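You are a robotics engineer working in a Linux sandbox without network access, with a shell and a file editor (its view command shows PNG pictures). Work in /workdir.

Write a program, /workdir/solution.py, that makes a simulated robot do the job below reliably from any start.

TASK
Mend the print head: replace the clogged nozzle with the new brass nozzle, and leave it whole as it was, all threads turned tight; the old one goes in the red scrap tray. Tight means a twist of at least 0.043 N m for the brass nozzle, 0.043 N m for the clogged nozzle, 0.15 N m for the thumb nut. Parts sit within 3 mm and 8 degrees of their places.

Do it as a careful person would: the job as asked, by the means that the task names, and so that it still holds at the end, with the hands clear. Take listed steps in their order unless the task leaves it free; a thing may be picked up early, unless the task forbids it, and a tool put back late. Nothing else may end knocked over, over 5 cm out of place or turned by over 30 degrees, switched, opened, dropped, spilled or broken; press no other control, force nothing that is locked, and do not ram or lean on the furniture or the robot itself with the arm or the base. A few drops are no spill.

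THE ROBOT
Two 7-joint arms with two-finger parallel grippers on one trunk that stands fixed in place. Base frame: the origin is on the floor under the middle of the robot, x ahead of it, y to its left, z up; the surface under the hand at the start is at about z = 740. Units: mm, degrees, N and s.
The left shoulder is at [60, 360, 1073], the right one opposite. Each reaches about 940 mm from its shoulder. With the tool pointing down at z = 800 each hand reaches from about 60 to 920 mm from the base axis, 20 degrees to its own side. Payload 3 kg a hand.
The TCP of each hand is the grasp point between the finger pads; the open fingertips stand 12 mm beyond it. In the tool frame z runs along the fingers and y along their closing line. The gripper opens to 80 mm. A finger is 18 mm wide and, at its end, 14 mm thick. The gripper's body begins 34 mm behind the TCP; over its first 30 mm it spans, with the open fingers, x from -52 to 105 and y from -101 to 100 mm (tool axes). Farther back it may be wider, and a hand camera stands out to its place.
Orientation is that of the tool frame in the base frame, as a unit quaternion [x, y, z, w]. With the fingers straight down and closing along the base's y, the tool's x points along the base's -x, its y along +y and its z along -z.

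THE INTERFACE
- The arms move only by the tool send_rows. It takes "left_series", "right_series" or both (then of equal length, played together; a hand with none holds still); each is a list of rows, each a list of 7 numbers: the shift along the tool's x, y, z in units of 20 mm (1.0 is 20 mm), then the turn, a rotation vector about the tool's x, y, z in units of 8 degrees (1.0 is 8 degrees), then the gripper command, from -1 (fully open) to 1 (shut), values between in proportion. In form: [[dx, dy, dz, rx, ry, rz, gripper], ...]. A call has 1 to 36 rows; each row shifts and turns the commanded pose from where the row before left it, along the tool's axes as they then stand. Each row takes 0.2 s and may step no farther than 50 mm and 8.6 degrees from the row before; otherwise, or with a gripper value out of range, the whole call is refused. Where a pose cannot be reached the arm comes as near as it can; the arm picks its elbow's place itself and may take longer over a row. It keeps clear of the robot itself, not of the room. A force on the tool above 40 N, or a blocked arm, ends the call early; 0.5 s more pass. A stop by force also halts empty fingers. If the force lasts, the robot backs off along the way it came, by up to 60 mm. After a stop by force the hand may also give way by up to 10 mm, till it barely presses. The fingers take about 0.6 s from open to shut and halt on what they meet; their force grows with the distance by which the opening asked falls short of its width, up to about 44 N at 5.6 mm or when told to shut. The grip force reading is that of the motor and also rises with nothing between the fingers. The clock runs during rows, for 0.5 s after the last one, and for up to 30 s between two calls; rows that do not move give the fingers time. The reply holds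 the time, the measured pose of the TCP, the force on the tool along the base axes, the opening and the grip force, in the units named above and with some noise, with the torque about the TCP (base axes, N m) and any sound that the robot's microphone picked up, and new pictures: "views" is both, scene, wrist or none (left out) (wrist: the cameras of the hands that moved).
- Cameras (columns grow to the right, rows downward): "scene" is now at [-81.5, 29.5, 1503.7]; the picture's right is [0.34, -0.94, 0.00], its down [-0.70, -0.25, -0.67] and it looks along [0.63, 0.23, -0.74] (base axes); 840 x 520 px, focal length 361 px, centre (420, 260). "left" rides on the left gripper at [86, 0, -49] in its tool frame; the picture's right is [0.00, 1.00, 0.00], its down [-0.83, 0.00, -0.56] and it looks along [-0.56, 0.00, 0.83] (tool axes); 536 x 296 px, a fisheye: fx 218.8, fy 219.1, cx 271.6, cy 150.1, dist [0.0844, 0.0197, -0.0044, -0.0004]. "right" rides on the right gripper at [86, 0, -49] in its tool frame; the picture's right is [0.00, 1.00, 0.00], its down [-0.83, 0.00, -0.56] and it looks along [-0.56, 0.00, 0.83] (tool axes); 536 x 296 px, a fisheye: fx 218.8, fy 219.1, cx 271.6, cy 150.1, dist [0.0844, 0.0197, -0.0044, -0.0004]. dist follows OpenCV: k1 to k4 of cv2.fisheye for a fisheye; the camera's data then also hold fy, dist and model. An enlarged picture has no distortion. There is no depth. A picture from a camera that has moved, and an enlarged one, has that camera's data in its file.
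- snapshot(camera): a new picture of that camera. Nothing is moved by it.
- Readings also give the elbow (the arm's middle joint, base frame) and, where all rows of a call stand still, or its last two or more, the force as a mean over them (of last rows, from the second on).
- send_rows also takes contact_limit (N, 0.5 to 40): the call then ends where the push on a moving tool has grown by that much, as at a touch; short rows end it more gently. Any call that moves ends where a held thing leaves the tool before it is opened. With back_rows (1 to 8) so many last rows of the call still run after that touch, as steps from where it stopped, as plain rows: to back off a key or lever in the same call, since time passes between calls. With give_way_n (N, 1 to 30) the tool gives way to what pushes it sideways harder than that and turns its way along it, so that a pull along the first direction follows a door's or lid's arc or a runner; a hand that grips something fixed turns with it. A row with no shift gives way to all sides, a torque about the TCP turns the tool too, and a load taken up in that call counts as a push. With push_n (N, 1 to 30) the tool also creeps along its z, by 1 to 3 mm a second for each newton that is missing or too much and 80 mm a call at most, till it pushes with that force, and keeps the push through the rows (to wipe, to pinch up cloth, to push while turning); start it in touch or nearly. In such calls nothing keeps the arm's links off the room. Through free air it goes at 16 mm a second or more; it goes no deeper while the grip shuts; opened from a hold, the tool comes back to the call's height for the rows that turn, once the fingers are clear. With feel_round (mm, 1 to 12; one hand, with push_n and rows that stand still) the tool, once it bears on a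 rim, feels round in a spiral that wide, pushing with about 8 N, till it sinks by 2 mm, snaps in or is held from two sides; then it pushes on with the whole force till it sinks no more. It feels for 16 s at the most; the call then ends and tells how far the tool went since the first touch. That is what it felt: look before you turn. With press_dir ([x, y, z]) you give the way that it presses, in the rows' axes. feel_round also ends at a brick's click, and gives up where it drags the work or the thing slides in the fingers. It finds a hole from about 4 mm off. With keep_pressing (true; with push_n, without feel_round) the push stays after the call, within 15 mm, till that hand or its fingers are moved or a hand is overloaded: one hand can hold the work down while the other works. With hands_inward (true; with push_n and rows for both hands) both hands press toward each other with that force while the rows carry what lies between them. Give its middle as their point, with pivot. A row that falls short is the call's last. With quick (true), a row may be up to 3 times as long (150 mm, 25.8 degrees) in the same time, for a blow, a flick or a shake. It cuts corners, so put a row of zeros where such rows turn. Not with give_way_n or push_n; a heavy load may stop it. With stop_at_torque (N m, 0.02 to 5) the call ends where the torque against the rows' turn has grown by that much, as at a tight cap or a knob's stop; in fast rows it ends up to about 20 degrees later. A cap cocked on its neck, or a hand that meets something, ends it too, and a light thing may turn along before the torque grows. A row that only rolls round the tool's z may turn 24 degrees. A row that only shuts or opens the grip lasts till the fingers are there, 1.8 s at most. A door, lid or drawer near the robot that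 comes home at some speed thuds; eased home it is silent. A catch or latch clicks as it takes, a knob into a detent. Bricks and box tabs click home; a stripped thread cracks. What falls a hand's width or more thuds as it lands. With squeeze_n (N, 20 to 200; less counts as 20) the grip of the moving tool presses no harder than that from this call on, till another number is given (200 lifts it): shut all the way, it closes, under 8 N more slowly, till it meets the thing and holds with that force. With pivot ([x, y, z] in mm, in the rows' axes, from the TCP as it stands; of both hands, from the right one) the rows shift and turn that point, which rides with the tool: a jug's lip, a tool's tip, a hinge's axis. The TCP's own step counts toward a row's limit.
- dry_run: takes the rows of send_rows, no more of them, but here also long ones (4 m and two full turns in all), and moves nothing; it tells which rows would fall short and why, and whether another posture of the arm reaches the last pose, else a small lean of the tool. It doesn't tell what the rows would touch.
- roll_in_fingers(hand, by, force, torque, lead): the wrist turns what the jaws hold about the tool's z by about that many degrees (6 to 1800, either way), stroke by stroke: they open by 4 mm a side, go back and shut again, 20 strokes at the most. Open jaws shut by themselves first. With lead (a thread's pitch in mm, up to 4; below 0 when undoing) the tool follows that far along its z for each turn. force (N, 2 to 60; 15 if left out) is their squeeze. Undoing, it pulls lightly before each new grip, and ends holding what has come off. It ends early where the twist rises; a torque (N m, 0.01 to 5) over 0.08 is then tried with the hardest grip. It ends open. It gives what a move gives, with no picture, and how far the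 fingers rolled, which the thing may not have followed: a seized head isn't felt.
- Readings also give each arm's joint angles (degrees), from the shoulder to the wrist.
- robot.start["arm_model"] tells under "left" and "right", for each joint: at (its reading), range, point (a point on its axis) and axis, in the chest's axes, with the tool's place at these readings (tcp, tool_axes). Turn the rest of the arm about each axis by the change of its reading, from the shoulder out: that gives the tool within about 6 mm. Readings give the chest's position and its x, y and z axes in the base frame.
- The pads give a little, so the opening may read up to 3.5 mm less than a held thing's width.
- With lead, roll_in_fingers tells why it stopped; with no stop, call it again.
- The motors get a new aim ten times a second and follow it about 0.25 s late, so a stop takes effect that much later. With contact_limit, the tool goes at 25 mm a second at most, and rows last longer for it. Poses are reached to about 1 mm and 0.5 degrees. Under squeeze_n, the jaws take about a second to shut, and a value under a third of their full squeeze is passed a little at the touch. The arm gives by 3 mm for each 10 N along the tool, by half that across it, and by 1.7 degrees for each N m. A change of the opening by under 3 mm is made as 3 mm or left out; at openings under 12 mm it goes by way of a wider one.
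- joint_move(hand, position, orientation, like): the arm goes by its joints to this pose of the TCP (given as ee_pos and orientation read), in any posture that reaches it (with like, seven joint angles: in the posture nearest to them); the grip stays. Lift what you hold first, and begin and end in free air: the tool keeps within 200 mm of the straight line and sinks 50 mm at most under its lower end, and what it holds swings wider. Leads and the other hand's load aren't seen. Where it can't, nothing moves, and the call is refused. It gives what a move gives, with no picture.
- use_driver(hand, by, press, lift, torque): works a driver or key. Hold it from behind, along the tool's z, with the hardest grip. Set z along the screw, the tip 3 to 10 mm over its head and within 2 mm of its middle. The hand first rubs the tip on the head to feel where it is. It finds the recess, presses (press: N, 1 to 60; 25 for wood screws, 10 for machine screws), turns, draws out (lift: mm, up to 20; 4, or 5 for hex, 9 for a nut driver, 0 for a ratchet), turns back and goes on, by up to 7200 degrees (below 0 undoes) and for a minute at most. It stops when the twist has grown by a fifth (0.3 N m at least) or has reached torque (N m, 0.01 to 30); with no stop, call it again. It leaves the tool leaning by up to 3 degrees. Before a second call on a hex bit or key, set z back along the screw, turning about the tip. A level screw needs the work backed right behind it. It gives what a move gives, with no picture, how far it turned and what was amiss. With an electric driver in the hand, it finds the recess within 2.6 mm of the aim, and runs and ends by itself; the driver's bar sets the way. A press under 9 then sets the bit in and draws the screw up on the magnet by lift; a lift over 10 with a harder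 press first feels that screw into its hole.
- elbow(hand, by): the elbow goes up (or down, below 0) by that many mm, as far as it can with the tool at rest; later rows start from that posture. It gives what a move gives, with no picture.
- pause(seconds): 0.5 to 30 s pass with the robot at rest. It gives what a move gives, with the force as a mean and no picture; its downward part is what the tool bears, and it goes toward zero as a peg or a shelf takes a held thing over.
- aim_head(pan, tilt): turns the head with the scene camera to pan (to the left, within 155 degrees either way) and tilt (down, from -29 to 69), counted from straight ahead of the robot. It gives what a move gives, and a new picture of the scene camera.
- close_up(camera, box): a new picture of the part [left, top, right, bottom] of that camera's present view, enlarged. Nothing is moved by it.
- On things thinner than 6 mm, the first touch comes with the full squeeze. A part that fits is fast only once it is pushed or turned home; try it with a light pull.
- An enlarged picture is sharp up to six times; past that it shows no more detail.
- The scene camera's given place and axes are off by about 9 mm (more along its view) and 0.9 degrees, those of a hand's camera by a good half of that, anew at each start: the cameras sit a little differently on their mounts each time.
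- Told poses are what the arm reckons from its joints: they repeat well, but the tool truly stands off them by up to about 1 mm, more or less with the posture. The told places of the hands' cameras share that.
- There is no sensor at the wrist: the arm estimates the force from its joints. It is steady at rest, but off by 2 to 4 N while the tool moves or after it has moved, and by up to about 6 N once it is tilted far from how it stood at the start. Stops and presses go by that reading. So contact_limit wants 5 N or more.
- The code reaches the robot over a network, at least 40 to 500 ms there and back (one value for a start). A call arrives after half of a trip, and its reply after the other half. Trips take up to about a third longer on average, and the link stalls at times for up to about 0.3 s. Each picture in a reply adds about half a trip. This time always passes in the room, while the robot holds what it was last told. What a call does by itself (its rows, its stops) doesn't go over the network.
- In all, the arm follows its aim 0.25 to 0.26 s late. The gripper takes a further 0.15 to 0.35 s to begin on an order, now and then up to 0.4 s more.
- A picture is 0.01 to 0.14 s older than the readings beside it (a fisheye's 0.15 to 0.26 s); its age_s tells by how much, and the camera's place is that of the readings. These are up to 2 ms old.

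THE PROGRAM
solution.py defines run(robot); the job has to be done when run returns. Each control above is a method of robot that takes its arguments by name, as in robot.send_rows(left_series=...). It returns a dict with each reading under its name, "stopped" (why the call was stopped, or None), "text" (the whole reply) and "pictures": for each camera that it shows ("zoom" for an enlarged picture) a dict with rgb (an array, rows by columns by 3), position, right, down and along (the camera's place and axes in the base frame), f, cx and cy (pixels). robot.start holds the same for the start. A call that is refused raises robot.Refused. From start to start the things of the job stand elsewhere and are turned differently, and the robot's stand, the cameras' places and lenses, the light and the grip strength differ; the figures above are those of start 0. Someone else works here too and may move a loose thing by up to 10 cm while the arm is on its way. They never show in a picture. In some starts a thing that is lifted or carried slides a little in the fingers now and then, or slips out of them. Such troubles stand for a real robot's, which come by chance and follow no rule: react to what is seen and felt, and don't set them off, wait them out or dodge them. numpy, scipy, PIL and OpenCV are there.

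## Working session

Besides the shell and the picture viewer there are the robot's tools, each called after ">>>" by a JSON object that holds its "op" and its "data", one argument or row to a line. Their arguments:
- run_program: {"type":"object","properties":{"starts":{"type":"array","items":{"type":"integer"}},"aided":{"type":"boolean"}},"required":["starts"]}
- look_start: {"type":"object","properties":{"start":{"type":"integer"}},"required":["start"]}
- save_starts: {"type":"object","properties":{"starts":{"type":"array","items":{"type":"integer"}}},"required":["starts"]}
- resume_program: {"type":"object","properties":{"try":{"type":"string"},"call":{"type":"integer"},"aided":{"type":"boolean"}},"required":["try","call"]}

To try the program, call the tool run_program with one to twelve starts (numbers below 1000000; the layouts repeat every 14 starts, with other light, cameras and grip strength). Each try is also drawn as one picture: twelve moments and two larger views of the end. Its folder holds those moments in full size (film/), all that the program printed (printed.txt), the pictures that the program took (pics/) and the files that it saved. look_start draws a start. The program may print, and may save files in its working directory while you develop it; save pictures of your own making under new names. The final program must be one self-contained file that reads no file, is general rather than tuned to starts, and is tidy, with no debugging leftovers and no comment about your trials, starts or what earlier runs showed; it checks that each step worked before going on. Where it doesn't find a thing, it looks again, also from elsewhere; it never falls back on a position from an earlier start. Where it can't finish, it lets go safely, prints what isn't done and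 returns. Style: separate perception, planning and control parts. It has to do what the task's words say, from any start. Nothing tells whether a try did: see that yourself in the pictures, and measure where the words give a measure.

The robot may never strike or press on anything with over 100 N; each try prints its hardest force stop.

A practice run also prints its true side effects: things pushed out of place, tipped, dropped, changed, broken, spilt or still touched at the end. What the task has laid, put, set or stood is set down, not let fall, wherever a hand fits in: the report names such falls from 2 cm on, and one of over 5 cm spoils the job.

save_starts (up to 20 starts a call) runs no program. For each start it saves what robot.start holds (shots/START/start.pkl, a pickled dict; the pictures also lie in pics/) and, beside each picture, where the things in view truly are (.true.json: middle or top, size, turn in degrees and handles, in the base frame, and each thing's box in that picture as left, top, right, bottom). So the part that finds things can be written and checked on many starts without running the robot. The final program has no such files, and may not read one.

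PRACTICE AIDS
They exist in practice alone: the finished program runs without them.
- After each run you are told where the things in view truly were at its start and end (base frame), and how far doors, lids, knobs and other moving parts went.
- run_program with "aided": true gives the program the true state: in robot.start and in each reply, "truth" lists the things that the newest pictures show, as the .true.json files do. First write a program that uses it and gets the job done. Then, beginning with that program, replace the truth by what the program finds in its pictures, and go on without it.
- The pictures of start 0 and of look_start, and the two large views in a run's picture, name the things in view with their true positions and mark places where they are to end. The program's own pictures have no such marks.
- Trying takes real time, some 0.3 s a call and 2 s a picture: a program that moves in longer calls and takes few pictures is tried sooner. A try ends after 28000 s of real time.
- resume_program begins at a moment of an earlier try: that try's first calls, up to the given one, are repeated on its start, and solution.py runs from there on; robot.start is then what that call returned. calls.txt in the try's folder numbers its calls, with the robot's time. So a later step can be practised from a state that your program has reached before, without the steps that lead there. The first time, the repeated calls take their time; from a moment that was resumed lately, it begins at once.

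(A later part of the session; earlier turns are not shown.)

```bash
cd /workdir && cat src/c_plan.py
```

```text
# ======================================================================================================================
# PLANNING: what the arms can reach, what they must keep clear of, and which poses to choose
# ======================================================================================================================

HOVER = 32.0


def pointing(position, camera_side, lean=0.0):
    """A tool pose: fingers down and the camera toward an azimuth, then the fingers swung that way by lean."""
    return shift(*position) @ turn(z=camera_side) @ turn(x=180) @ turn(y=lean)


def between(first, last, share):
    position = (1 - share) * at(first) + share * at(last)
    return put_at(first @ turn(*share * turn_of(inv(first) @ last)), position)


class Chain:
    """The kinematics of one arm. Joint angles come in rows of seven."""
    STRETCHED = 42.0    # the least bend of the elbow to work with
    SEEDS = np.array([(20, 35, 0, 95, j5, 55, j7) for j5 in (0, -100, 100) for j7 in (-150, -45, 60)], float)

    def __init__(self, start, side):
        model, chest, tool = start["arm_model"][side], np.eye(4), np.eye(4)
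        chest[:3] = np.c_[np.transpose(start["chest axes"]), start["chest position"]]
        tool[:3] = np.c_[Rotation.from_matrix(np.transpose(model["tool_axes"])).as_matrix(), model["tcp"]]
        self.zero, (self.low, self.high) = np.array(model["at"]), np.transpose(model["range"])
        self.points, self.axes = moved(chest, model["point"]), np.array(model["axis"]) @ chest[:3, :3].T
        self.tool, self.shoulder = chest @ tool, self.points[0]
        self.wrist = moved(inv(self.tool), self.points[4])
        self.roll_sign = np.sign(self.axes[6] @ self.tool[:3, 2])
        self.reach = length(self.forward(np.array([(0, 0, 0, self.STRETCHED, 0, 0, 0)]))[1][0, 4] - self.shoulder)

    def may_reach(self, pose):
        """A quick test: whether the wrist, which circles the tool's axis, can be near enough to the shoulder."""
        shoulder = moved(inv(pose), self.shoulder)
        return np.hypot(length(shoulder[:2]) - length(self.wrist[:2]), shoulder[2] - self.wrist[2]) < self.reach

    def forward(self, joints):
        """The tool's poses, and a point and the direction of each joint's axis."""
        poses, points, axes = np.tile(np.eye(4), (len(joints), 1, 1)), [], []
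        for point, axis, angles in zip(self.points, self.axes, (joints - self.zero).T):
            points.append(poses[:, :3] @ np.r_[point, 1])
            axes.append(poses[:, :3, :3] @ axis)
            step = np.tile(np.eye(4), (len(joints), 1, 1))
            step[:, :3, :3] = Rotation.from_rotvec(angles[:, None] * axis, degrees=True).as_matrix()
            step[:, :3, 3] = point - step[:, :3, :3] @ point
            poses = poses @ step
        return poses @ self.tool, np.stack(points, axis=1), np.stack(axes, axis=1)

    def solve(self, goals, joints, steps=36, margin=8):
        """Joint angles for each goal from the given ones, with the elbow up; and which goals they reach."""
        goals, joints = np.array(goals), np.array(joints, float)
        for step in range(steps):
            poses, points, axes = self.forward(joints)
            twist = Rotation.from_matrix(goals[:, :3, :3] @ poses[:, :3, :3].transpose(0, 2, 1)).as_rotvec()
            errors = np.c_[goals[:, :3, 3] - poses[:, :3, 3], 200 * twist]
            slopes = np.concatenate([np.cross(axes, poses[:, None, :3, 3] - points), 200 * axes], axis=2)
            back = slopes @ inv(slopes.transpose(0, 2, 1) @ slopes + 100 * np.eye(6))
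            pull = -joints * (0.05, 0, 0.3, 0, 0.03, 0, 0) * (step < steps - 8)
            pull -= np.einsum("nij,nkj,nk->ni", back, slopes, pull)
            change = np.degrees(np.einsum("nij,nj->ni", back, errors)) + pull
            change *= np.minimum(1, 20 / np.abs(change).max(axis=1, keepdims=True).clip(1e-9))
            joints = np.clip(joints + change, self.low + margin, self.high - margin)
        return joints, (np.linalg.norm(errors, axis=1) < 1) & (joints[:, 3] > self.STRETCHED)

    def strain(self, joints):
        """How near to its limits, to full stretch and to a straight wrist each posture is."""
        limits = ((2 * joints - self.low - self.high) / (self.high - self.low)) ** 8
        stretch, straight = np.maximum(65 - joints[:, 3], 0) / 15, np.maximum(30 - joints[:, 5], 0) / 12
        return limits.sum(axis=1) + (joints[:, 2] / 40) ** 2 + stretch ** 2 + straight ** 2 + (joints[:, 4] / 160) ** 2

    def postures(self, goals, present):
        """The best joint angles for each goal, and their cost, which is infinite where none reach it."""
        seeds = np.vstack([present, self.SEEDS])
        joints, reached = self.solve(np.repeat(goals, len(seeds), axis=0), np.tile(seeds, (len(goals), 1)))
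        costs = np.where(reached, self.strain(joints) + np.abs(joints - present).max(axis=1) / 200, np.inf)
        best = np.arange(len(goals)) * len(seeds) + costs.reshape(len(goals), -1).argmin(axis=1)
        return joints[best], costs[best]

    def roll_to_start(self, joints, way):
        """The roll about the tool's z that leaves the last joint room for a half turn that way, well within its range."""
        return self.roll_sign * ((self.low[6] + self.high[6]) / 2 - joints[6]) - 90 * way

    def links(self, joints):
        """Balls (x, y, z, radius) round the wrist and the forearm in each posture."""
        points = self.forward(joints)[1]
        forearm = [points[:, 4] + share * (points[:, 3] - points[:, 4]) for share in (0, 0.25, 0.5, 0.75, 1)]
        return np.pad(np.stack(forearm, axis=1), ((0, 0), (0, 0), (0, 1)), constant_values=80)


def balls_on(xs, ys, zs, spacing, radius):
    """Balls (x, y, z, radius) on the faces of a box."""
    spans = [np.linspace(*span, 2 + int(abs(span[1] - span[0]) / spacing)) for span in (xs, ys, zs)]
    points = box(*spans)
    points = points[np.any((points == points.min(axis=0)) | (points == points.max(axis=0)), axis=1)]
    return np.c_[points, np.full(len(points), radius)]


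HAND_BALLS = np.vstack([balls_on((-22, 22), (-101, 101), (-34, -50), 9, 6), balls_on((-32, 32), (-101, 101), (-50, -105), 12, 6),
                        balls_on((-53, -28), (-18, 18), (-50, -88), 9, 6), balls_on((28, 108), (-15, 15), (-46, -80), 10, 6),
                        [(x, y, z, 58) for z in (-130, -170, -210, -250) for x, y in ((0, 0), (25, 25), (25, -25))]])


@lru_cache(maxsize=128)
def tool_balls(opening):
    """Balls on the hand, in the tool's frame; their radii are the margins to keep."""
    levels = (((0, 14), (-6, FINGERTIP)), ((7, 20), (-18, -6)), ((12, 28), (-34, -18)))
    return np.vstack([HAND_BALLS, *(balls_on((-9, 9), side * (opening / 2 + np.array(ys)), zs, 7, 2)
                                    for side in (-1, 1) for ys, zs in levels)])


def travel_balls(opening, load, held):
    """The hand as it sweeps through the room: nothing may pass between its fingers, and it has its load."""
    between_fingers = balls_on((-9, 9), (-opening / 2, opening / 2), (FINGERTIP - 1, FINGERTIP), 7, 2)
    corners = moved(held, load.corners[::3]) if load else np.zeros((0, 3))
    return np.vstack([tool_balls(round(opening)), between_fingers, np.c_[corners, np.full(len(corners), 4)]])


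def carried(pose, balls):
    return np.c_[moved(pose, balls[:, :3]), balls[:, 3]]


class Room:
    """What is known of the table and the things on it."""

    def __init__(self, table):
        self.table = table
        self.places = {}            # the pose of each thing that is not in a hand and not lost
        self.map = None

    def seat(self, kind):
        return self.places[HEAD] @ kind.seat

    def is_on_head(self, kind):
        return kind in self.places and length(moved(inv(self.seat(kind)), moved(self.places[kind], kind.middle))[:2]) < 10 \
            and self.places[kind][2, 3] > self.table + 60

    def is_about(self, point):
        """Whether a point is on the part of the table where the job's things may be."""
        x, y, _ = moved(inv(self.places[HEAD]), point)
        return abs(x) < 480 and -430 < y < 230 and self.map.read(self.map.top, point) > 0

    def floor_at(self, point):
        """The height of what a thing rests on at a point: the table, or the tray's floor."""
        return self.table + TRAY_FLOOR * self.is_in_tray(point)

    def is_in_tray(self, point):
        return TRAY in self.places and bool(np.all(np.abs(moved(inv(self.places[TRAY]), point)[:2]) < (56, 41)))

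    def solids(self, without=()):
        return [(pose @ frame, np.array(spans, float)) for kind, pose in self.places.items() if kind not in without
                for frame, *spans in kind.solids]

    def pieces(self, without=()):
        return [moved(pose, box(*spans)) for pose, spans in self.solids(without)]

    def gaps(self, balls, without=()):
        """The gap between each ball and the nearest thing."""
        gaps = np.full(len(balls), np.inf)
        for pose, spans in self.solids(without):
            outside = np.abs(moved(inv(pose), balls[:, :3]) - spans.mean(axis=1)) - np.ptp(spans, axis=1) / 2
            gaps = np.minimum(gaps, np.linalg.norm(np.maximum(outside, 0), axis=1) - balls[:, 3])
        return gaps

    def clearance(self, balls, without=()):
        """The least gap between balls and things; below zero where they overlap, or where one sinks into the table."""
        return min(self.gaps(balls, without).min(), -1 if self.is_sunk(balls) else np.inf)

    def is_sunk(self, balls):
        return np.min(balls[:, 2] - balls[:, 3]) < self.table - 3

    def space(self, points):
        """How far the bare table reaches round the spot under each point."""
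        balls = np.c_[points[:, :2], np.tile((self.table + 3, 0), (len(points), 1))]
        return np.minimum(self.gaps(balls), self.map.read(self.map.bare, points))


@dataclass
class Option:
    """A tool pose to go down to from straight above."""
    cost: float
    pose: np.ndarray
    opening: float
    rise: float = HOVER
    joints: np.ndarray = None
    target: np.ndarray = None       # where the held thing is to be
    margin: float = 0.0             # the clearance wanted beyond the usual one

    @property
    def hover(self):
        return shift(z=self.rise) @ self.pose


def choose(room, chain, present, options, without=(), suits=lambda option: True):
    """The cheapest option that suits and that the arm reaches with the hand clear of things all the way down, or None."""
    def clear_ones():
        near = (option for option in sorted(options, key=lambda option: option.cost) if chain.may_reach(option.pose))
        for option in itertools.islice(near, 3000):
            balls = carried(option.pose, tool_balls(round(option.opening)))
            if all(room.clearance(balls + (0, 0, rise, 0), without) > option.margin
                   for rise in (0, option.rise, option.rise / 2)) and suits(option):
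                yield option

    candidates = clear_ones()
    for _ in range(8):
        group = list(itertools.islice(candidates, 24))
        if not group:
            break
        joints, costs = chain.postures([option.pose for option in group], present)
        upper, reached = chain.solve([option.hover for option in group], joints, steps=10)
        clear = [room.clearance(links) > 0 for links in chain.links(joints)]
        costs = np.where(reached & clear, costs + [option.cost for option in group], np.inf)
        best = costs.argmin()
        if np.isfinite(costs[best]):
            return replace(group[best], cost=costs[best], joints=upper[best])
    return None


def route(room, chain, start, present, goal, joints, balls):
    """Tool poses that lead from start to goal clear of things: up, across by the joints, and down. Or None."""
    def gap(pose):
        return room.clearance(carried(pose, balls))

    allowed = min(0, gap(start), gap(goal)) - 0.5
    for height, back in ((-np.inf, 0), *itertools.product((170, 215, 300), (0,)), (215, 120), (320, 150)):
        ends = [put_at(pose, np.r_[at(pose)[:2] - back * heading(azimuth(at(pose) - chain.shoulder))[:2],
                                   max(pose[2, 3], room.table + height)]) for pose in (start, goal)]
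        (first, last), reached = chain.solve(ends, [present, joints], steps=8, margin=0)
        if not reached.all() and height > 0:
            continue
        shares = np.linspace(0, 1, 2 + int(max(np.abs(last - first).max() / 5, length(at(ends[1]) - at(ends[0])) / 22)))
        postures = first + shares[:, None] * (last - first)
        poses = chain.forward(postures)[0]
        across = [pose @ between(inv(poses[0]) @ ends[0], inv(poses[-1]) @ ends[1], share) for pose, share in zip(poses, shares)]
        climbs = [shift(z=end[2, 3] - pose[2, 3]) @ pose for pose, end in zip((start, goal), ends)]
        legs = [between(a, b, share) for a, b in ((start, climbs[0]), (climbs[0], ends[0]), (ends[1], climbs[1]), (climbs[1], goal))
                for share in np.linspace(0, 1, 2 + int(length(at(a) - at(b)) / 15))]
        lowest = min(start[2, 3], goal[2, 3], room.table + 70) - 3
        margins = np.minimum(12, 4 * np.minimum(np.arange(len(across)), np.arange(len(across))[::-1])) - 0.5
        if (all(gap(pose) > allowed for pose in legs)
                and all(gap(pose) > margin and pose[2, 3] > lowest for margin, pose in zip(margins, across))
                and all(room.clearance(links) > -10 for links in chain.links(postures))):
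            return [climbs[0], *across, climbs[1], goal]
    return None


def stands(pose):
    return angle_between(pose[:3, 2], UP) < 25


def lies(pose):
    return abs(angle_between(pose[:3, 2], UP) - 90) < 35


def above_floor(room, pose):
    """The tool pose, raised if need be so that its fingertips stay clear of what is under them."""
    lowest = moved(pose, box((-9, 9), (0,), (FINGERTIP,)))[:, 2].min()
    return shift(z=max(0.0, room.floor_at(at(pose)) + 1.6 - lowest)) @ pose


def top_grips(room, kind, pose, leans=(0,)):
    """Grips on a thing that stands, across its axis; on the duct, across its length too."""
    sides = azimuth(pose[:3, 0]) + np.array((0, 180) if kind is DUCT else range(0, 360, 45 if kind is NUT else 15))
    height = kind.grip - kind.thread * (pose[2, 3] < room.table + 60)
    pad = moved(pose, (0, 0, height - 7) if stands(pose) else kind.middle)
    return [Option(abs(lean) / 10 + extra, above_floor(room, pointing(pad, side, lean) @ shift(z=-7)), 2 * kind.radius + play)
            for side in sides for lean in leans for play, extra in ((12, 0), (7, 3))]


def side_grips(room, kind, pose, skews, leans):
    """Grips on a thing that lies. With no skew, the jaws close across it and the camera is on the side of its top."""
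    options, size = [], np.ptp(kind.corners[:, 2])
    for skew, lean in itertools.product(skews, leans):
        slant = abs((skew + 90) % 180 - 90)
        lengthwise = slant > 60
        pad = moved(pose, (0, 0, size / 2) if lengthwise else kind.middle)
        width = 2 * kind.radius + (size - 2 * kind.radius) * min(1.0, slant / 60)
        cost = abs(lean + 10) / 15 + (2 + (90 - slant) / 10 if lengthwise else slant / 10)
        grip = above_floor(room, pointing(pad, azimuth(pose[:3, 2]) + skew, lean) @ shift(z=-4))
        options += [Option(cost + extra, grip, width + play) for play, extra in ((14, 0), (7, 1))]
    return options


def mounting_grips(room, kind, pose):
    """Grips from which the thing can go straight onto its seat."""
    if kind in (NEW_NOZZLE, OLD_NOZZLE):
        return side_grips(room, kind, pose, (0,), (-10, -5, 0, -17, -24)) if lies(pose) else []
    return top_grips(room, kind, pose) if stands(pose) else []


def any_grips(room, kind, pose):
    """All grips on a thing, also those where one finger of the wide open hand sweeps it out of a tight place."""
    leans = (0, 10, -10, 20, -20, 30, 40)
    grips = side_grips(room, kind, pose, range(0, 360, 10), leans) if lies(pose) else top_grips(room, kind, pose, leans)
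    grips += [Option(grip.cost + 5, grip.pose @ shift(y=side * (80 - grip.opening) / 2), 80) for grip in grips for side in (-1, 1)]
    if kind in (NUT, SOCK, DUCT) and not stands(pose):
        for grip in grips:
            grip.cost += min(cost for cost, _ in attitudes(kind, inv(grip.pose) @ pose, (-20, 45)))
    return grips


def attitudes(kind, held, leans=range(-25, 81, 5)):
    """(cost, attitude) for the ways to set a held thing down: a nozzle as flat as can be, the rest as upright."""
    poses = [pointing((0, 0, 0), 0, lean) @ held for lean in leans]
    tilts = [angle_between(pose[:3, 2], UP) for pose in poses]
    if kind in (NEW_NOZZLE, OLD_NOZZLE):
        return [(abs(tilt - 90) / 30 + abs(lean) / 60, pose) for tilt, lean, pose in zip(tilts, leans, poses)]
    upright = [(0.0, np.eye(4))] if tilts[np.argmin(np.abs(leans))] < 15 else []
    return upright or [(tilt / 4, pose) for tilt, pose in zip(tilts, poses)]


def seatings(room, kind, held):
    """Tool poses that bring a held thing to its seat, or to the start of its thread."""
    seat = room.seat(kind) @ shift(z=kind.thread)
    return [Option(0, seat @ turn(z=spin) @ inv(held), 2 * kind.radius + 8, kind.entry - kind.thread + 12,
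                   target=seat @ turn(z=spin)) for spin in ((0,) if kind is DUCT else range(0, 360, 10))]


def resting(room, kind, pose, spot):
    """The pose moved so that the thing's middle is over the spot and its lowest point on what is under it."""
    pose = shift(*spot - moved(pose, kind.middle)) @ pose
    return shift(z=room.floor_at(spot) - moved(pose, kind.corners)[:, 2].min()) @ pose


def placings(room, kind, held, spots):
    """Tool poses that set a held thing down at one of the (cost, spot)s; a nozzle best with its tip toward the robot."""
    options, head = [], room.places[HEAD]
    for (extra, attitude), yaw in itertools.product(attitudes(kind, held), range(0, 360, 30)):
        target = resting(room, kind, turn(z=yaw) @ attitude, at(head))
        tool = target @ inv(held)
        if room.is_sunk(carried(tool, HAND_BALLS)):
            continue
        extra += angle_between((target[:3, 2] if kind is NEW_NOZZLE else tool[:3, 0]), head[:3, 1]) / 150
        for cost, spot in spots:
            step = shift(*np.r_[spot[:2], room.floor_at(spot)] - at(head))
            options.append(Option(cost + extra, above_floor(room, step @ tool), 2 * kind.radius + 12, target=step @ target))
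    return options


def tray_placings(room, kind, held):
    spots = [(np.hypot(x, y) / 25, moved(room.places[TRAY], (x, y, 0))) for x in (-24, 0, 24) for y in (-12, 0, 12)]
    return placings(room, kind, held, spots)


def table_placings(room, kind, held, shoulder):
    """Placings on bare table, best in front of the print head and within easy reach of the given shoulder."""
    grid = box(range(-340, 341, 20), range(-160, 221, 20), (0,))
    points = moved(room.places[HEAD], grid)
    space = room.space(points)
    costs = (np.hypot(grid[:, 0], grid[:, 1] - 60) / 100 + np.maximum(0, 70 - space) / 20 + (grid[:, 1] < 0)
             + np.maximum(0, np.linalg.norm((points - shoulder)[:, :2], axis=1) - 620) / 40)
    spots = [(costs[k], points[k]) for k in np.argsort(costs) if space[k] > 40 and not room.is_in_tray(points[k])][:50]
    options = [replace(option, margin=5) for option in placings(room, kind, held, spots)]
    if kind is DUCT and options:
        space = room.space(np.vstack([moved(option.target, kind.corners[::9]) for option in options]))
        options = list(itertools.compress(options, space.reshape(len(options), -1).min(axis=1) > 14))
    return options


LOOKOUTS = (((0, 60, 285), 90), ((40, -10, 215), 0), ((-40, -10, 215), 180), ((200, 50, 230), 90), ((-200, 50, 230), 90))


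def lookouts(room, chain, position, camera_side):
    """Tool poses near one of LOOKOUTS, which are places and camera sides in the print head's frame."""
    head = room.places[HEAD]
    point = moved(head, position)
    homeward = heading(azimuth(chain.shoulder - point))
    return [Option(abs(swing) / 10 + back / 20, pointing(point + back * homeward, azimuth(head[:3, 0]) + camera_side + swing), 80, 0)
            for swing in (0, 20, -20) for back in (0, 40, 90, 150, 220)]


def parking(chain, pan):
    """A tool pose near the arm's shoulder, out of the way of the scene camera at that pan."""
    outward = np.sign(chain.shoulder[1])
    swing = outward * np.clip(1.8 * (outward * pan - 15), 0, 90)
    return pointing(chain.shoulder + 270 * heading(swing) + 27 * UP, swing + 180)


def effort(room, chain, present):
    """How hard it is for an arm to reach the nut and the nozzle from above, and the bore from the side."""
    sideways = inv(pointing((0, 0, 10.5), 0, -10)) @ NEW_NOZZLE.rests[0][0]
    tasks = [top_grips(room, kind, room.seat(kind)) for kind in (NUT, OLD_NOZZLE)] + [seatings(room, NEW_NOZZLE, sideways)]
    options = [choose(room, chain, present, task, (NUT, DUCT, SOCK, OLD_NOZZLE)) for task in tasks]
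    return sum(option.cost if option else 100 for option in options)
```

```bash
cd /workdir && cat src/d_ctrl.py
```

```text
# ======================================================================================================================
# CONTROL: one arm with its gripper and camera
# ======================================================================================================================

class Setback(Exception):
    """A step has not worked. The job takes stock and tries it again."""


class Hand:
    STRIDE, SWING = 26.0, 7.0       # the longest row in free air
    TOUCH = 6.0                     # N, what counts as a touch
    TURNS = 16                      # more than any thread has

    def __init__(self, robot, side, room):
        self.robot, self.side, self.room = robot, side, room
        self.chain = Chain(robot.start, side)
        self.read(robot.start)
        self.lens = robot.start["pictures"][side]
        self.camera = inv(self.pose) @ camera_pose(self.lens)
        self.order = self.opening           # the opening asked for
        self.mount = None                   # the camera's error, once it is known
        self.load = self.held = None        # what the hand holds, and that thing's pose in the tool's frame

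    def read(self, reply):
        self.pose = shift(*reply[f"{self.side}_ee_pos"])
        self.pose[:3, :3] = Rotation.from_quat(reply[f"{self.side}_orientation"]).as_matrix()
        self.joints = np.array(reply[f"{self.side}_joint angles"], float)
        self.opening = reply[f"{self.side}_gripper_width"]

    def send(self, steps, **options):
        """Play steps, which are poses in the tool's frame. Returns the last reply."""
        rows = [[*(at(step) / 20).tolist(), *(turn_of(step) / 8).tolist(), float(np.clip(1 - self.order / 40, -1, 1))]
                for step in steps]
        for first in range(0, len(rows), 36):
            reply = self.robot.send_rows(**{f"{self.side}_series": rows[first:first + 36]}, **options)
            self.read(reply)
            if self.load and (self.opening < 2 or "left the tool" in (reply["stopped"] or "")):
                kind, self.load = self.load, None
                raise Setback(f"the {kind.name} has slipped out of the fingers")
            if reply["stopped"]:
                break
        return reply

    def steps(self, poses, stride):
        """The steps through poses, with a halt at each corner, which the arm would otherwise cut."""
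        steps, course = [], np.zeros(3)
        for first, last in zip([self.pose, *poses], poses):
            leg = at(last) - at(first)
            if length(leg) > 3:
                if length(course) and angle_between(leg, course) > 35:
                    steps.append(np.eye(4))
                course = leg
            count = max(length(leg) / stride, length(turn_of(inv(first) @ last)) / self.SWING)
            stations = [between(first, last, share) for share in np.linspace(0, 1, 2 + int(count))]
            steps += [inv(a) @ b for a, b in zip(stations, stations[1:]) if not is_near(a, b, 0.02, 0.01)]
        return steps or [np.eye(4)]

    def follow(self, poses, stride=STRIDE):
        """Go through poses in free air."""
        stopped = self.send(self.steps(poses, stride))["stopped"]
        if stopped:
            raise Setback(f"the {self.side} arm was stopped: {stopped}")

    def settle(self, goal, within=0.7):
        """Get exactly to a pose nearby. The joints overshoot small steps, so these are made short."""
        for _ in range(4):
            if is_near(self.pose, goal, within, 0.3):
                return
            self.follow([between(self.pose, goal, 0.65) if is_near(self.pose, goal, 2, 1) else goal], 10)
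        if not is_near(self.pose, goal, 2.5, 1.5):
            raise Setback(f"the {self.side} arm has not reached its pose")

    def choose(self, options, without=(), **wishes):
        return choose(self.room, self.chain, self.joints, options, without, **wishes)

    def travel(self, option):
        """Go to the pose above an option, clear of things, and open the empty hand as the option needs."""
        if not self.load:
            self.order = option.opening
        if abs(self.joints[2]) > 28 and not is_near(self.pose, option.hover, 30, 20):
            self.read(self.robot.elbow(hand=self.side, by=300))
        balls = travel_balls(max(self.order, self.opening), self.load, self.held)
        poses = route(self.room, self.chain, self.pose, self.joints, option.hover, option.joints, balls)
        if poses:
            self.follow(poses)
        if not poses or not is_near(self.pose, option.hover, 10, 3):
            self.swing_over(option)
        self.settle(option.hover, 1.0)
        self.send([np.eye(4)] * 2)

    def swing_over(self, option):
        """Change the arm's posture by its joints, high above the things and drawn back from them."""
        def aloft(pose):
            outward = at(pose) - self.chain.shoulder
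            place = self.chain.shoulder + min(length(outward[:2]), 480) * heading(azimuth(outward))
            return put_at(pose, np.r_[place[:2], self.room.table + 300])

        def climbed(pose):
            return shift(z=max(0, self.room.table + 170 - pose[2, 3])) @ pose

        self.follow([climbed(self.pose), aloft(self.pose)])
        goal = aloft(option.hover)
        like = self.chain.solve([goal], [option.joints])[0][0]
        self.read(self.robot.joint_move(hand=self.side, position=at(goal).tolist(), like=like.tolist(),
                                        orientation=Rotation.from_matrix(goal[:3, :3]).as_quat().tolist()))
        self.follow([climbed(option.hover), option.hover])

    def rise(self, height, stride=6):
        self.follow([shift(z=height) @ self.pose], stride)

    def lower(self, goal, slack, stride=4):
        """Go to a pose below, slowly at the end, or as far as a touch allows. Returns the height left to go.

        The force reading jumps as the arm starts to move, so a touch more than slack above the goal is felt for twice."""
        touched = np.inf
        for _ in range(8):
            left = self.pose[2, 3] - goal[2, 3]
            station, pace = (shift(z=5) @ goal, stride) if left > 6.5 else (goal, 1.2)
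            stopped = self.send(self.steps([station], pace), contact_limit=self.TOUCH)["stopped"]
            left = self.pose[2, 3] - goal[2, 3]
            if stopped and (left < slack or left > touched - 1.5) or not stopped and station is goal:
                break
            touched = left if stopped else np.inf
        return left

    def push(self, force, **options):
        """Press straight down for a moment, then ease off."""
        down = (self.pose[:3, :3].T @ -UP).tolist()
        self.send([np.eye(4)] * 8, push_n=force, press_dir=down, **options)
        self.send([np.eye(4)] * 6, push_n=1, press_dir=down)

    def open(self, opening):
        self.order, self.load = opening, None
        self.send([np.eye(4)])

    def close(self, kind, pose):
        """Shut the jaws on a thing that is at the given pose."""
        self.order = 0
        self.send([np.eye(4)], squeeze_n=kind.squeeze)
        if self.opening < 2:
            raise Setback(f"the jaws have missed the {kind.name}")
        self.take(kind, pose)

    def take(self, kind, pose):
        held = inv(self.pose) @ pose
        self.load, self.held = kind, shift(y=-moved(held, kind.middle)[1]) @ held
        self.room.places.pop(kind, None)

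    def roll(self, way, place, **options):
        """Turn what is between the jaws along its thread by one turn, in (1) or out (-1). Returns why that stopped, if it did.

        The wrist is first wound back and centred over the place, so that the strokes need no swing of the elbow."""
        angle = self.chain.roll_to_start(self.joints, way)
        count = int(abs(angle) / 15)
        if count:
            self.send([np.eye(4)] + [turn(z=15 * np.sign(angle))] * count)
        self.settle(pointing(place, azimuth(self.pose[:3, 0])), 1.0)
        reply = self.robot.roll_in_fingers(hand=self.side, by=360 * way, lead=PITCH * way, force=26, **options)
        self.read(reply)
        return reply["stopped"] or ""

    def unscrew(self):
        """Undo the part between the open jaws. Returns whether it has come off, and is in the jaws."""
        x, y, _ = at(self.pose)
        for _ in range(self.TURNS):
            stopped = self.roll(-1, (x, y, self.pose[2, 3]))
            if stopped:
                return "come off" in stopped and "still held" in stopped
        return False

    def tighten(self, place, torque):
        """Screw in the part between the open jaws. Returns whether it has stood the torque, twice in a row."""
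        stood = False
        for _ in range(self.TURNS):
            stopped = self.roll(1, place, torque=torque)
            if stopped and (stood or "rose to the torque" not in stopped):
                return "rose to the torque" in stopped
            stood = bool(stopped)
        return False

    def nip_up(self):
        """Twist a small tight part till the fingers slip on it, since a new grip may have eased it by a few degrees."""
        opening, self.order = self.order, 0
        self.send([np.eye(4)], squeeze_n=30)
        self.send([turn(z=3)] * 10 + [np.eye(4)] * 2)
        self.open(opening)

    def look(self, point, zoom):
        box = zoom_box(self.lens, moved(inv(self.pose @ self.camera), point), zoom)
        picture = self.robot.close_up(camera=self.side, box=box)["pictures"]["zoom"]
        return View(picture, self.pose, self.opening, np.zeros(6) if self.mount is None else self.mount)

    def look_at(self, kind, point):
        """A view of a point, enlarged to suit the thing that is expected there."""
        distance = length(point - at(self.pose @ self.camera))
        return self.look(point, float(np.clip(2.5 * distance / (90 + 1.9 * kind.radius), 1.5, 6)))

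    def check_load(self):
        """See how the held thing sits in the fingers. Returns whether it is known well enough to be fitted."""
        view = self.look_at(self.load, moved(self.pose @ self.held, self.load.middle))
        self.held, firm = in_hand(view, self.load, self.held)
        return firm
```

```bash
cd /workdir && cat src/e_job.py; cat dev/ed.py; cat build.sh
```

```text
# ======================================================================================================================
# THE JOB
# ======================================================================================================================

ATTEMPTS = 6
PARTS = (NUT, DUCT, SOCK, OLD_NOZZLE)


class Job:
    def __init__(self, robot):
        self.robot, self.room = robot, Room(TABLE_HEIGHT)
        self.hands = [Hand(robot, side, self.room) for side in ("left", "right")]       # the one that mends comes first
        self.busy = None                                                                # the one that is out at the table
        self.pan, self.tilt = robot.start["head pan, tilt"]
        self.misfits = []                                                               # parts found to stand proud of their seats

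    def steps(self):
        return [("find the print head", self.find_head), ("measure the print head", self.measure_head),
                ("find the tray and the brass nozzle", self.find_things),
                *((f"take off the {kind.name}", partial(self.take_off, kind)) for kind in PARTS),
                *((f"fit the {kind.name}", partial(self.put_on, kind)) for kind in (NEW_NOZZLE, SOCK, DUCT, NUT)),
                ("check the clogged nozzle in the tray", self.check_tray)]

    def run(self):
        steps = self.steps()
        while steps and self.insist(steps[0][1]):
            steps.pop(0)
        self.insist(self.withdraw)
        print("Not done: " + "; ".join(name for name, _ in steps) if steps else "The print head is mended.")

    def insist(self, step):
        for attempt in range(ATTEMPTS):
            try:
                if attempt:
                    self.back_off()
                step()
                return True
            except (Setback, self.robot.Refused) as setback:
                print(f"Setback: {setback}")
        return False

    def back_off(self):
        hand = self.busy
        if hand and not hand.load and hand.order < 20:
            hand.open(max(hand.opening + 12, 26))
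        if hand and hand.pose[2, 3] < self.room.table + 200:
            hand.rise(35)

    def use(self, hand):
        """Make this hand the one at the table."""
        if self.busy not in (None, hand):
            self.park(self.busy)
        self.busy = hand
        if hand.mount is None:
            self.calibrate(hand)
        return hand

    def go(self, hand, options):
        option = hand.choose(options)
        if option:
            hand.travel(option)
        return option is not None

    def park(self, hand):
        self.go(hand, [Option(0, parking(hand.chain, self.pan), 80, 0)])

    def withdraw(self):
        if self.busy and self.busy.load:
            self.put_aside(self.busy)
        if self.busy:
            self.park(self.busy)

    # ---- finding things ----

    def find_head(self):
        for pan in self.pan + np.array((0, -35, 35, -70, 70)):
            self.pan = float(np.clip(pan, -120, 120))
            for hand in self.hands:
                self.park(hand)
            picture = self.robot.aim_head(pan=self.pan, tilt=self.tilt)["pictures"]["scene"]
            wide, level = View(picture), self.room.table + HEAD.middle[2]
            for pixel in blobs(wide, HEAD, level, wide.hidden())[:3]:
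                box = zoom_box(picture, moved(inv(wide.eye), wide.on_level(pixel, level)), 3.5)
                hits = search(View(self.robot.close_up(camera="scene", box=box)["pictures"]["zoom"]), HEAD, self.room.table, tries=2)
                if hits and hits[0][0] > 0.3:
                    self.set_head(hits[0][1])
                    self.find_leaflet(wide)
                    self.hands.sort(key=lambda hand: effort(self.room, hand.chain, hand.joints))
                    return
        raise Setback("the print head is not to be seen")

    def set_head(self, pose):
        self.room.table = pose[2, 3]
        self.room.places[HEAD] = shift(*at(pose)) @ turn(z=azimuth(pose[:3, 0]))
        self.room.places.update({kind: self.room.seat(kind) for kind in PARTS})

    def find_leaflet(self, view):
        """Where the leaflet stands. Until it is seen, all the space behind the print head is kept clear of."""
        room, head = self.room, self.room.places[HEAD]
        guess = room.places.setdefault(LEAFLET, head @ shift(y=-100) @ turn(z=-90))
        hits = search(view, LEAFLET, room.table, lambda point: length(point - at(head)) < 550)
        quality, pose = best([refine(view, LEAFLET, guess, reach=25), *hits])
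        if quality > SURE:
            room.places[LEAFLET] = pose

    def calibrate(self, hand):
        for lookout in LOOKOUTS:
            if self.go(hand, lookouts(self.room, hand.chain, *lookout)):
                self.pad_view = hand.look(at(hand.pose), 2)
                mount, quality = calibrate_on_pads(self.pad_view)
                if quality > 0.6:
                    hand.mount = mount
                    return
        raise Setback(f"the {hand.side} camera does not make out its fingers")

    def measure_head(self):
        """Look at the print head from above, then from all round, which also gives the camera's mount exactly."""
        hand, room = self.use(self.hands[0]), self.room
        self.go(hand, lookouts(room, hand.chain, *LOOKOUTS[0]))
        hits = search(hand.look(moved(room.places[HEAD], (0, 0, 70)), 3), HEAD, room.table, tries=2)
        if not hits or hits[0][0] < 0.25:
            raise Setback("the hand's camera does not make out the print head")
        self.set_head(hits[0][1])
        self.look_over(hand)
        views = [hand.look(moved(room.seat(DUCT), DUCT.middle), 2.6)
                 for side in (170, 80, -10, -100) if self.go(hand, lookouts(room, hand.chain, (0, 0, 170), side))]
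        mount, head, nut_yaw, quality = calibrate_on_head(self.pad_view, views, hand.mount, room.places[HEAD])
        if len(views) < 2 or quality < 0.5:
            raise Setback("the views of the print head do not agree")
        hand.mount = mount
        self.set_head(head)
        room.places[NUT] = room.seat(NUT) @ turn(z=nut_yaw)

    def look_over(self, hand):
        """See from the front where the table is bare, and where the leaflet and the holder stand."""
        room = self.room
        self.go(hand, lookouts(room, hand.chain, *LOOKOUTS[0]))
        view = hand.look(moved(room.places[HEAD], (0, 0, 55)), 1.5)
        room.map = TableMap(view, room.places[HEAD])
        self.find_leaflet(view)
        hits = search(view, HOLDER, room.table, room.is_about, room.pieces([HOLDER]))
        if hits and hits[0][0] > SURE:
            room.places[HOLDER] = hits[0][1]

    def find_things(self):
        for kind in (TRAY, NEW_NOZZLE):
            self.find(kind)

    def scan(self, hand, kind, point, zoom):
        """Whether a thing is on the table in a view round a point. Each likely spot gets a closer look."""
        room, hits = self.room, []
        others = room.pieces([kind, TRAY] if kind is not NUT else [kind])
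        view, level = hand.look(point, zoom), room.table + moved(kind.rests[0][0], kind.middle)[2]
        spots = [view.on_level(pixel, level) for pixel in blobs(view, kind, level, view.hidden(others))[:40]]
        for spot in [spot for spot in spots if room.is_about(spot)][:3]:
            if best(hits)[0] < 0.6:
                hits += search(hand.look_at(kind, spot), kind, room.floor_at(spot),
                               lambda point: length(point - spot) < 15 + kind.radius, others, 2)
        quality, pose = best(hits)
        if quality > SURE:
            room.places[kind] = pose
        return quality > SURE

    def find(self, kind):
        """Look for a thing from one place after another."""
        hand, room = self.busy, self.room
        room.places.pop(kind, None)
        for lookout in LOOKOUTS:
            if not self.go(hand, lookouts(room, hand.chain, *lookout)):
                continue
            middle = moved(room.places[HEAD], (lookout[0][0], 0, 0))
            tiles = [(middle + 55 * UP, 1.5)] + [(middle + x * room.places[HEAD][:3, 0], 2.2) for x in (-230, 230)]
            if any(self.scan(hand, kind, *tile) for tile in tiles):
                return
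            if kind.seat is not None and self.look_at_seat(hand, kind) is not None:
                return
        raise Setback(f"the {kind.name} is not to be seen")

    def look_at_seat(self, hand, kind):
        """How high above its seat a part is seen. Where it is not seen there, it counts as lost."""
        seat = self.room.seat(kind)
        height, quality = on_seat(hand.look_at(kind, moved(seat, kind.middle)), kind, seat)
        self.room.places.pop(kind, None)
        if quality < SURE:
            return None
        self.room.places[kind] = seat @ shift(z=height)
        return height

    def locate(self, hand, kind):
        """Look again at a thing on the table, and for it if it is no longer there."""
        if kind not in self.room.places:
            return self.find(kind)
        room, pose = self.room, self.room.places[kind]
        middle, others = moved(pose, kind.middle), room.pieces([kind, TRAY])
        view = hand.look_at(kind, middle)
        hits = [refine(view, kind, pose, others=others, reach=4)]
        if hits[0][0] < 0.7:
            hits += search(view, kind, room.floor_at(middle), room.is_about, others, 2)
        quality, pose = best(hits)
        if quality > SURE:
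            room.places[kind] = pose
        else:
            self.find(kind)

    # ---- handling things ----

    def approach(self, hand, plan, look):
        """Hover over the option that plan() gives, and look() and plan anew until that stays. None if there is none."""
        option = plan()
        for _ in range(5):
            if option is None:
                return None
            hand.travel(option)
            look()
            option = plan()
            if option and is_near(hand.pose, option.hover, 6, 8) and (hand.load or abs(option.opening - hand.order) < 3):
                hand.settle(option.hover)
                return option
        raise Setback("the thing keeps changing its place")

    def pick(self, hand, kind, grips):
        """Take a thing from the table with one of the given grips. Returns whether the hand has such a grip."""
        def plan():
            return None if self.room.is_on_head(kind) else hand.choose(grips(self.room, kind, self.room.places[kind]), [kind])

        option = plan() and self.approach(self.use(hand), plan, partial(self.locate, hand, kind))
        if option is None:
            return False
        left = hand.lower(option.pose, 2)
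        if left > 3.5:
            raise Setback(f"the hand meets something on its way down to the {kind.name}")
        if left > 0.8:
            hand.rise(0.5)
        hand.close(kind, self.room.places[kind])
        hand.rise(HOVER)
        return True

    def pick_anyhow(self, kind, hands):
        for hand in hands:
            if self.pick(hand, kind, any_grips):
                return hand
        raise Setback(f"no hand can get at the {kind.name}")

    def set_down(self, hand, plan, look=lambda: None):
        """Set the held thing down where plan() says. Returns whether there is such a place."""
        kind = hand.load
        option = self.approach(hand, plan, lambda: (hand.check_load(), look()))
        if option is None:
            return False
        if hand.lower(shift(z=-1.5) @ option.pose, 4) > 14:
            raise Setback(f"something is in the way of the {kind.name}")
        self.room.places[kind] = hand.pose @ hand.held
        hand.open(min(80, max(option.opening, hand.opening + 10)))
        hand.rise(HOVER)
        return True

    def put_aside(self, hand, taker=None):
        """Set the held thing on the table; if a taker is named, best so that this hand gets a good grip on it there."""
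        room, kind = self.room, hand.load

        def suits(option):
            return taker.choose(mounting_grips(room, kind, option.target)) is not None

        def plan():
            options = table_placings(room, kind, hand.held, (taker or hand).chain.shoulder)
            return taker and hand.choose(options, suits=suits) or hand.choose(options)

        if not self.set_down(hand, plan):
            raise Setback(f"there is no room for the {kind.name}")

    def take_off(self, kind):
        """Take a part off the print head and put it away."""
        room = self.room
        if not self.busy.load and kind not in room.places:
            self.find(kind)
        if room.is_on_head(kind):
            self.pull_off(self.use(self.hands[0]), kind)
        if kind is OLD_NOZZLE:
            self.scrap()
        elif self.busy.load:
            self.put_aside(self.busy)

    def hover_over_seat(self, hand, kind):
        """Bring the open hand over a part on the print head. Returns the option to grip it with."""
        pose = put_at(self.room.places[kind], at(self.room.seat(kind)))
        option = hand.choose(top_grips(self.room, kind, pose), PARTS + (NEW_NOZZLE,))
        if option is None:
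            raise Setback(f"the {kind.name} is out of reach")
        hand.travel(option)
        return option

    def reach_down(self, hand, kind, option):
        hand.settle(option.hover)
        if hand.lower(option.pose, 1.5) > 2.5:
            raise Setback(f"the hand meets something on its way down to the {kind.name}")
        hand.settle(option.pose)

    def pull_off(self, hand, kind):
        self.reach_down(hand, kind, self.hover_over_seat(hand, kind))
        grip = inv(hand.pose) @ self.room.seat(kind)
        if kind.thread and not hand.unscrew():
            raise Setback(f"the {kind.name} has not come off its thread")
        hand.close(kind, hand.pose @ grip)
        hand.rise(kind.entry + 12, 3)
        hand.check_load()

    def scrap(self):
        """Lay the clogged nozzle in the tray; by way of the table and the other hand if this one does not reach."""
        room = self.room
        for _ in range(3):
            if not self.busy.load:
                if room.is_in_tray(moved(room.places[OLD_NOZZLE], OLD_NOZZLE.middle)):
                    return
                self.pick_anyhow(OLD_NOZZLE, sorted(self.hands, key=lambda hand: length(at(room.places[TRAY]) - hand.chain.shoulder)))
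            hand = self.busy
            if not self.set_down(hand, lambda: hand.choose(tray_placings(room, OLD_NOZZLE, hand.held)), partial(self.locate, hand, TRAY)):
                self.put_aside(hand, self.hands[1 - self.hands.index(hand)])
            self.locate(hand, OLD_NOZZLE)
        raise Setback("the clogged nozzle does not get to the tray")

    def put_on(self, kind):
        """Bring a part to its seat and make it fast."""
        room, hand = self.room, self.hands[0]
        if not self.busy.load and kind not in room.places:
            self.find(kind)
        for _ in range(4):
            if room.is_on_head(kind):
                break
            if (hand.load or not self.busy.load and self.pick(hand, kind, mounting_grips)) and self.seat(hand, kind):
                break
            carrier = self.busy if self.busy.load else self.pick_anyhow(kind, self.hands)
            self.put_aside(carrier, hand)
            self.locate(carrier, kind)
        else:
            raise Setback(f"the {kind.name} does not come to lie in a way that lets it be fitted")
        self.fasten(self.use(hand), kind)

    def seat(self, hand, kind):
        """Lower the held part onto its seat, or leave it at the start of its thread. Returns whether it has got there."""
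        if not hand.check_load():
            return False
        option = self.approach(hand, lambda: hand.choose(seatings(self.room, kind, hand.held), PARTS + (NEW_NOZZLE,)), hand.check_load)
        if option is None:
            return False
        hand.settle(shift(z=kind.entry - kind.thread + 3) @ option.pose, 0.4)
        if hand.lower(shift(z=-1) @ option.pose, 3, 2) > 4.5:
            hand.push(8, feel_round=4)
        miss = at(hand.pose) - at(option.pose)
        if miss[2] > 3.5 or length(miss[:2]) > 3.5:
            hand.rise(option.rise - miss[2])
            return False
        if kind.thread:
            hand.open(option.opening)
            self.room.places[kind] = option.target
            hand.rise(HOVER)
        return True

    def fasten(self, hand, kind):
        """Screw or press a part home, and see that it is."""
        room, seat = self.room, self.room.seat(kind)
        if not hand.load:
            option = self.hover_over_seat(hand, kind)
            if self.look_at_seat(hand, kind) is None:
                raise Setback(f"the {kind.name} has not stayed on the print head")
            self.reach_down(hand, kind, option)
        if not kind.thread:
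            if not hand.load:
                hand.close(kind, room.places[kind])
            hand.push(25 if kind is SOCK else 8)
            room.places[kind] = seat
        elif not hand.tighten(moved(seat, (0, 0, kind.grip + PITCH / 2)), kind.torque):
            raise Setback(f"the {kind.name} has not come tight")
        if kind is NEW_NOZZLE:
            hand.nip_up()
        hand.open(max(hand.opening, 2 * kind.radius + 12))
        hand.rise(HOVER)
        height = self.look_at_seat(hand, kind)
        if height is None or height > 1.5:
            self.misfits.append(kind)
            if height and self.misfits.count(kind) == 2:
                self.pull_off(hand, kind)
            raise Setback(f"the {kind.name} is not down on its seat")

    def check_tray(self):
        room = self.room
        if not self.busy.load:
            self.go(self.busy, lookouts(room, self.busy.chain, moved(inv(room.places[HEAD]), at(room.places[TRAY])) + (0, -20, 215), 90))
            for kind in (TRAY, OLD_NOZZLE):
                self.locate(self.busy, kind)
        self.scrap()


def run(robot):
    Job(robot).run()
def sub(f,*pairs):
    f='/workdir/src/'+f if '/' not in f else f
    s=open(f).read()
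    for a,b in zip(pairs[::2],pairs[1::2]):
        assert s.count(a)==1,(f,a,s.count(a)); s=s.replace(a,b)
    open(f,'w').write(s)
def swap(f,start,end,new):
    f='/workdir/src/'+f if '/' not in f else f
    s=open(f).read(); assert s.count(start)==1,(start,s.count(start)); i=s.index(start); j=s.index(end,i+1) if end else len(s)
    open(f,'w').write(s[:i]+new+s[j:])
#!/bin/bash
cd /workdir
if [ "$1" = final ]; then cat src/[a-e]*.py > solution.py; else cat src/[a-e]*.py dev/debug.py $1 > solution.py; fi
python -m py_compile solution.py && wc -l solution.py; python -m pyflakes solution.py 2>/dev/null | head
```

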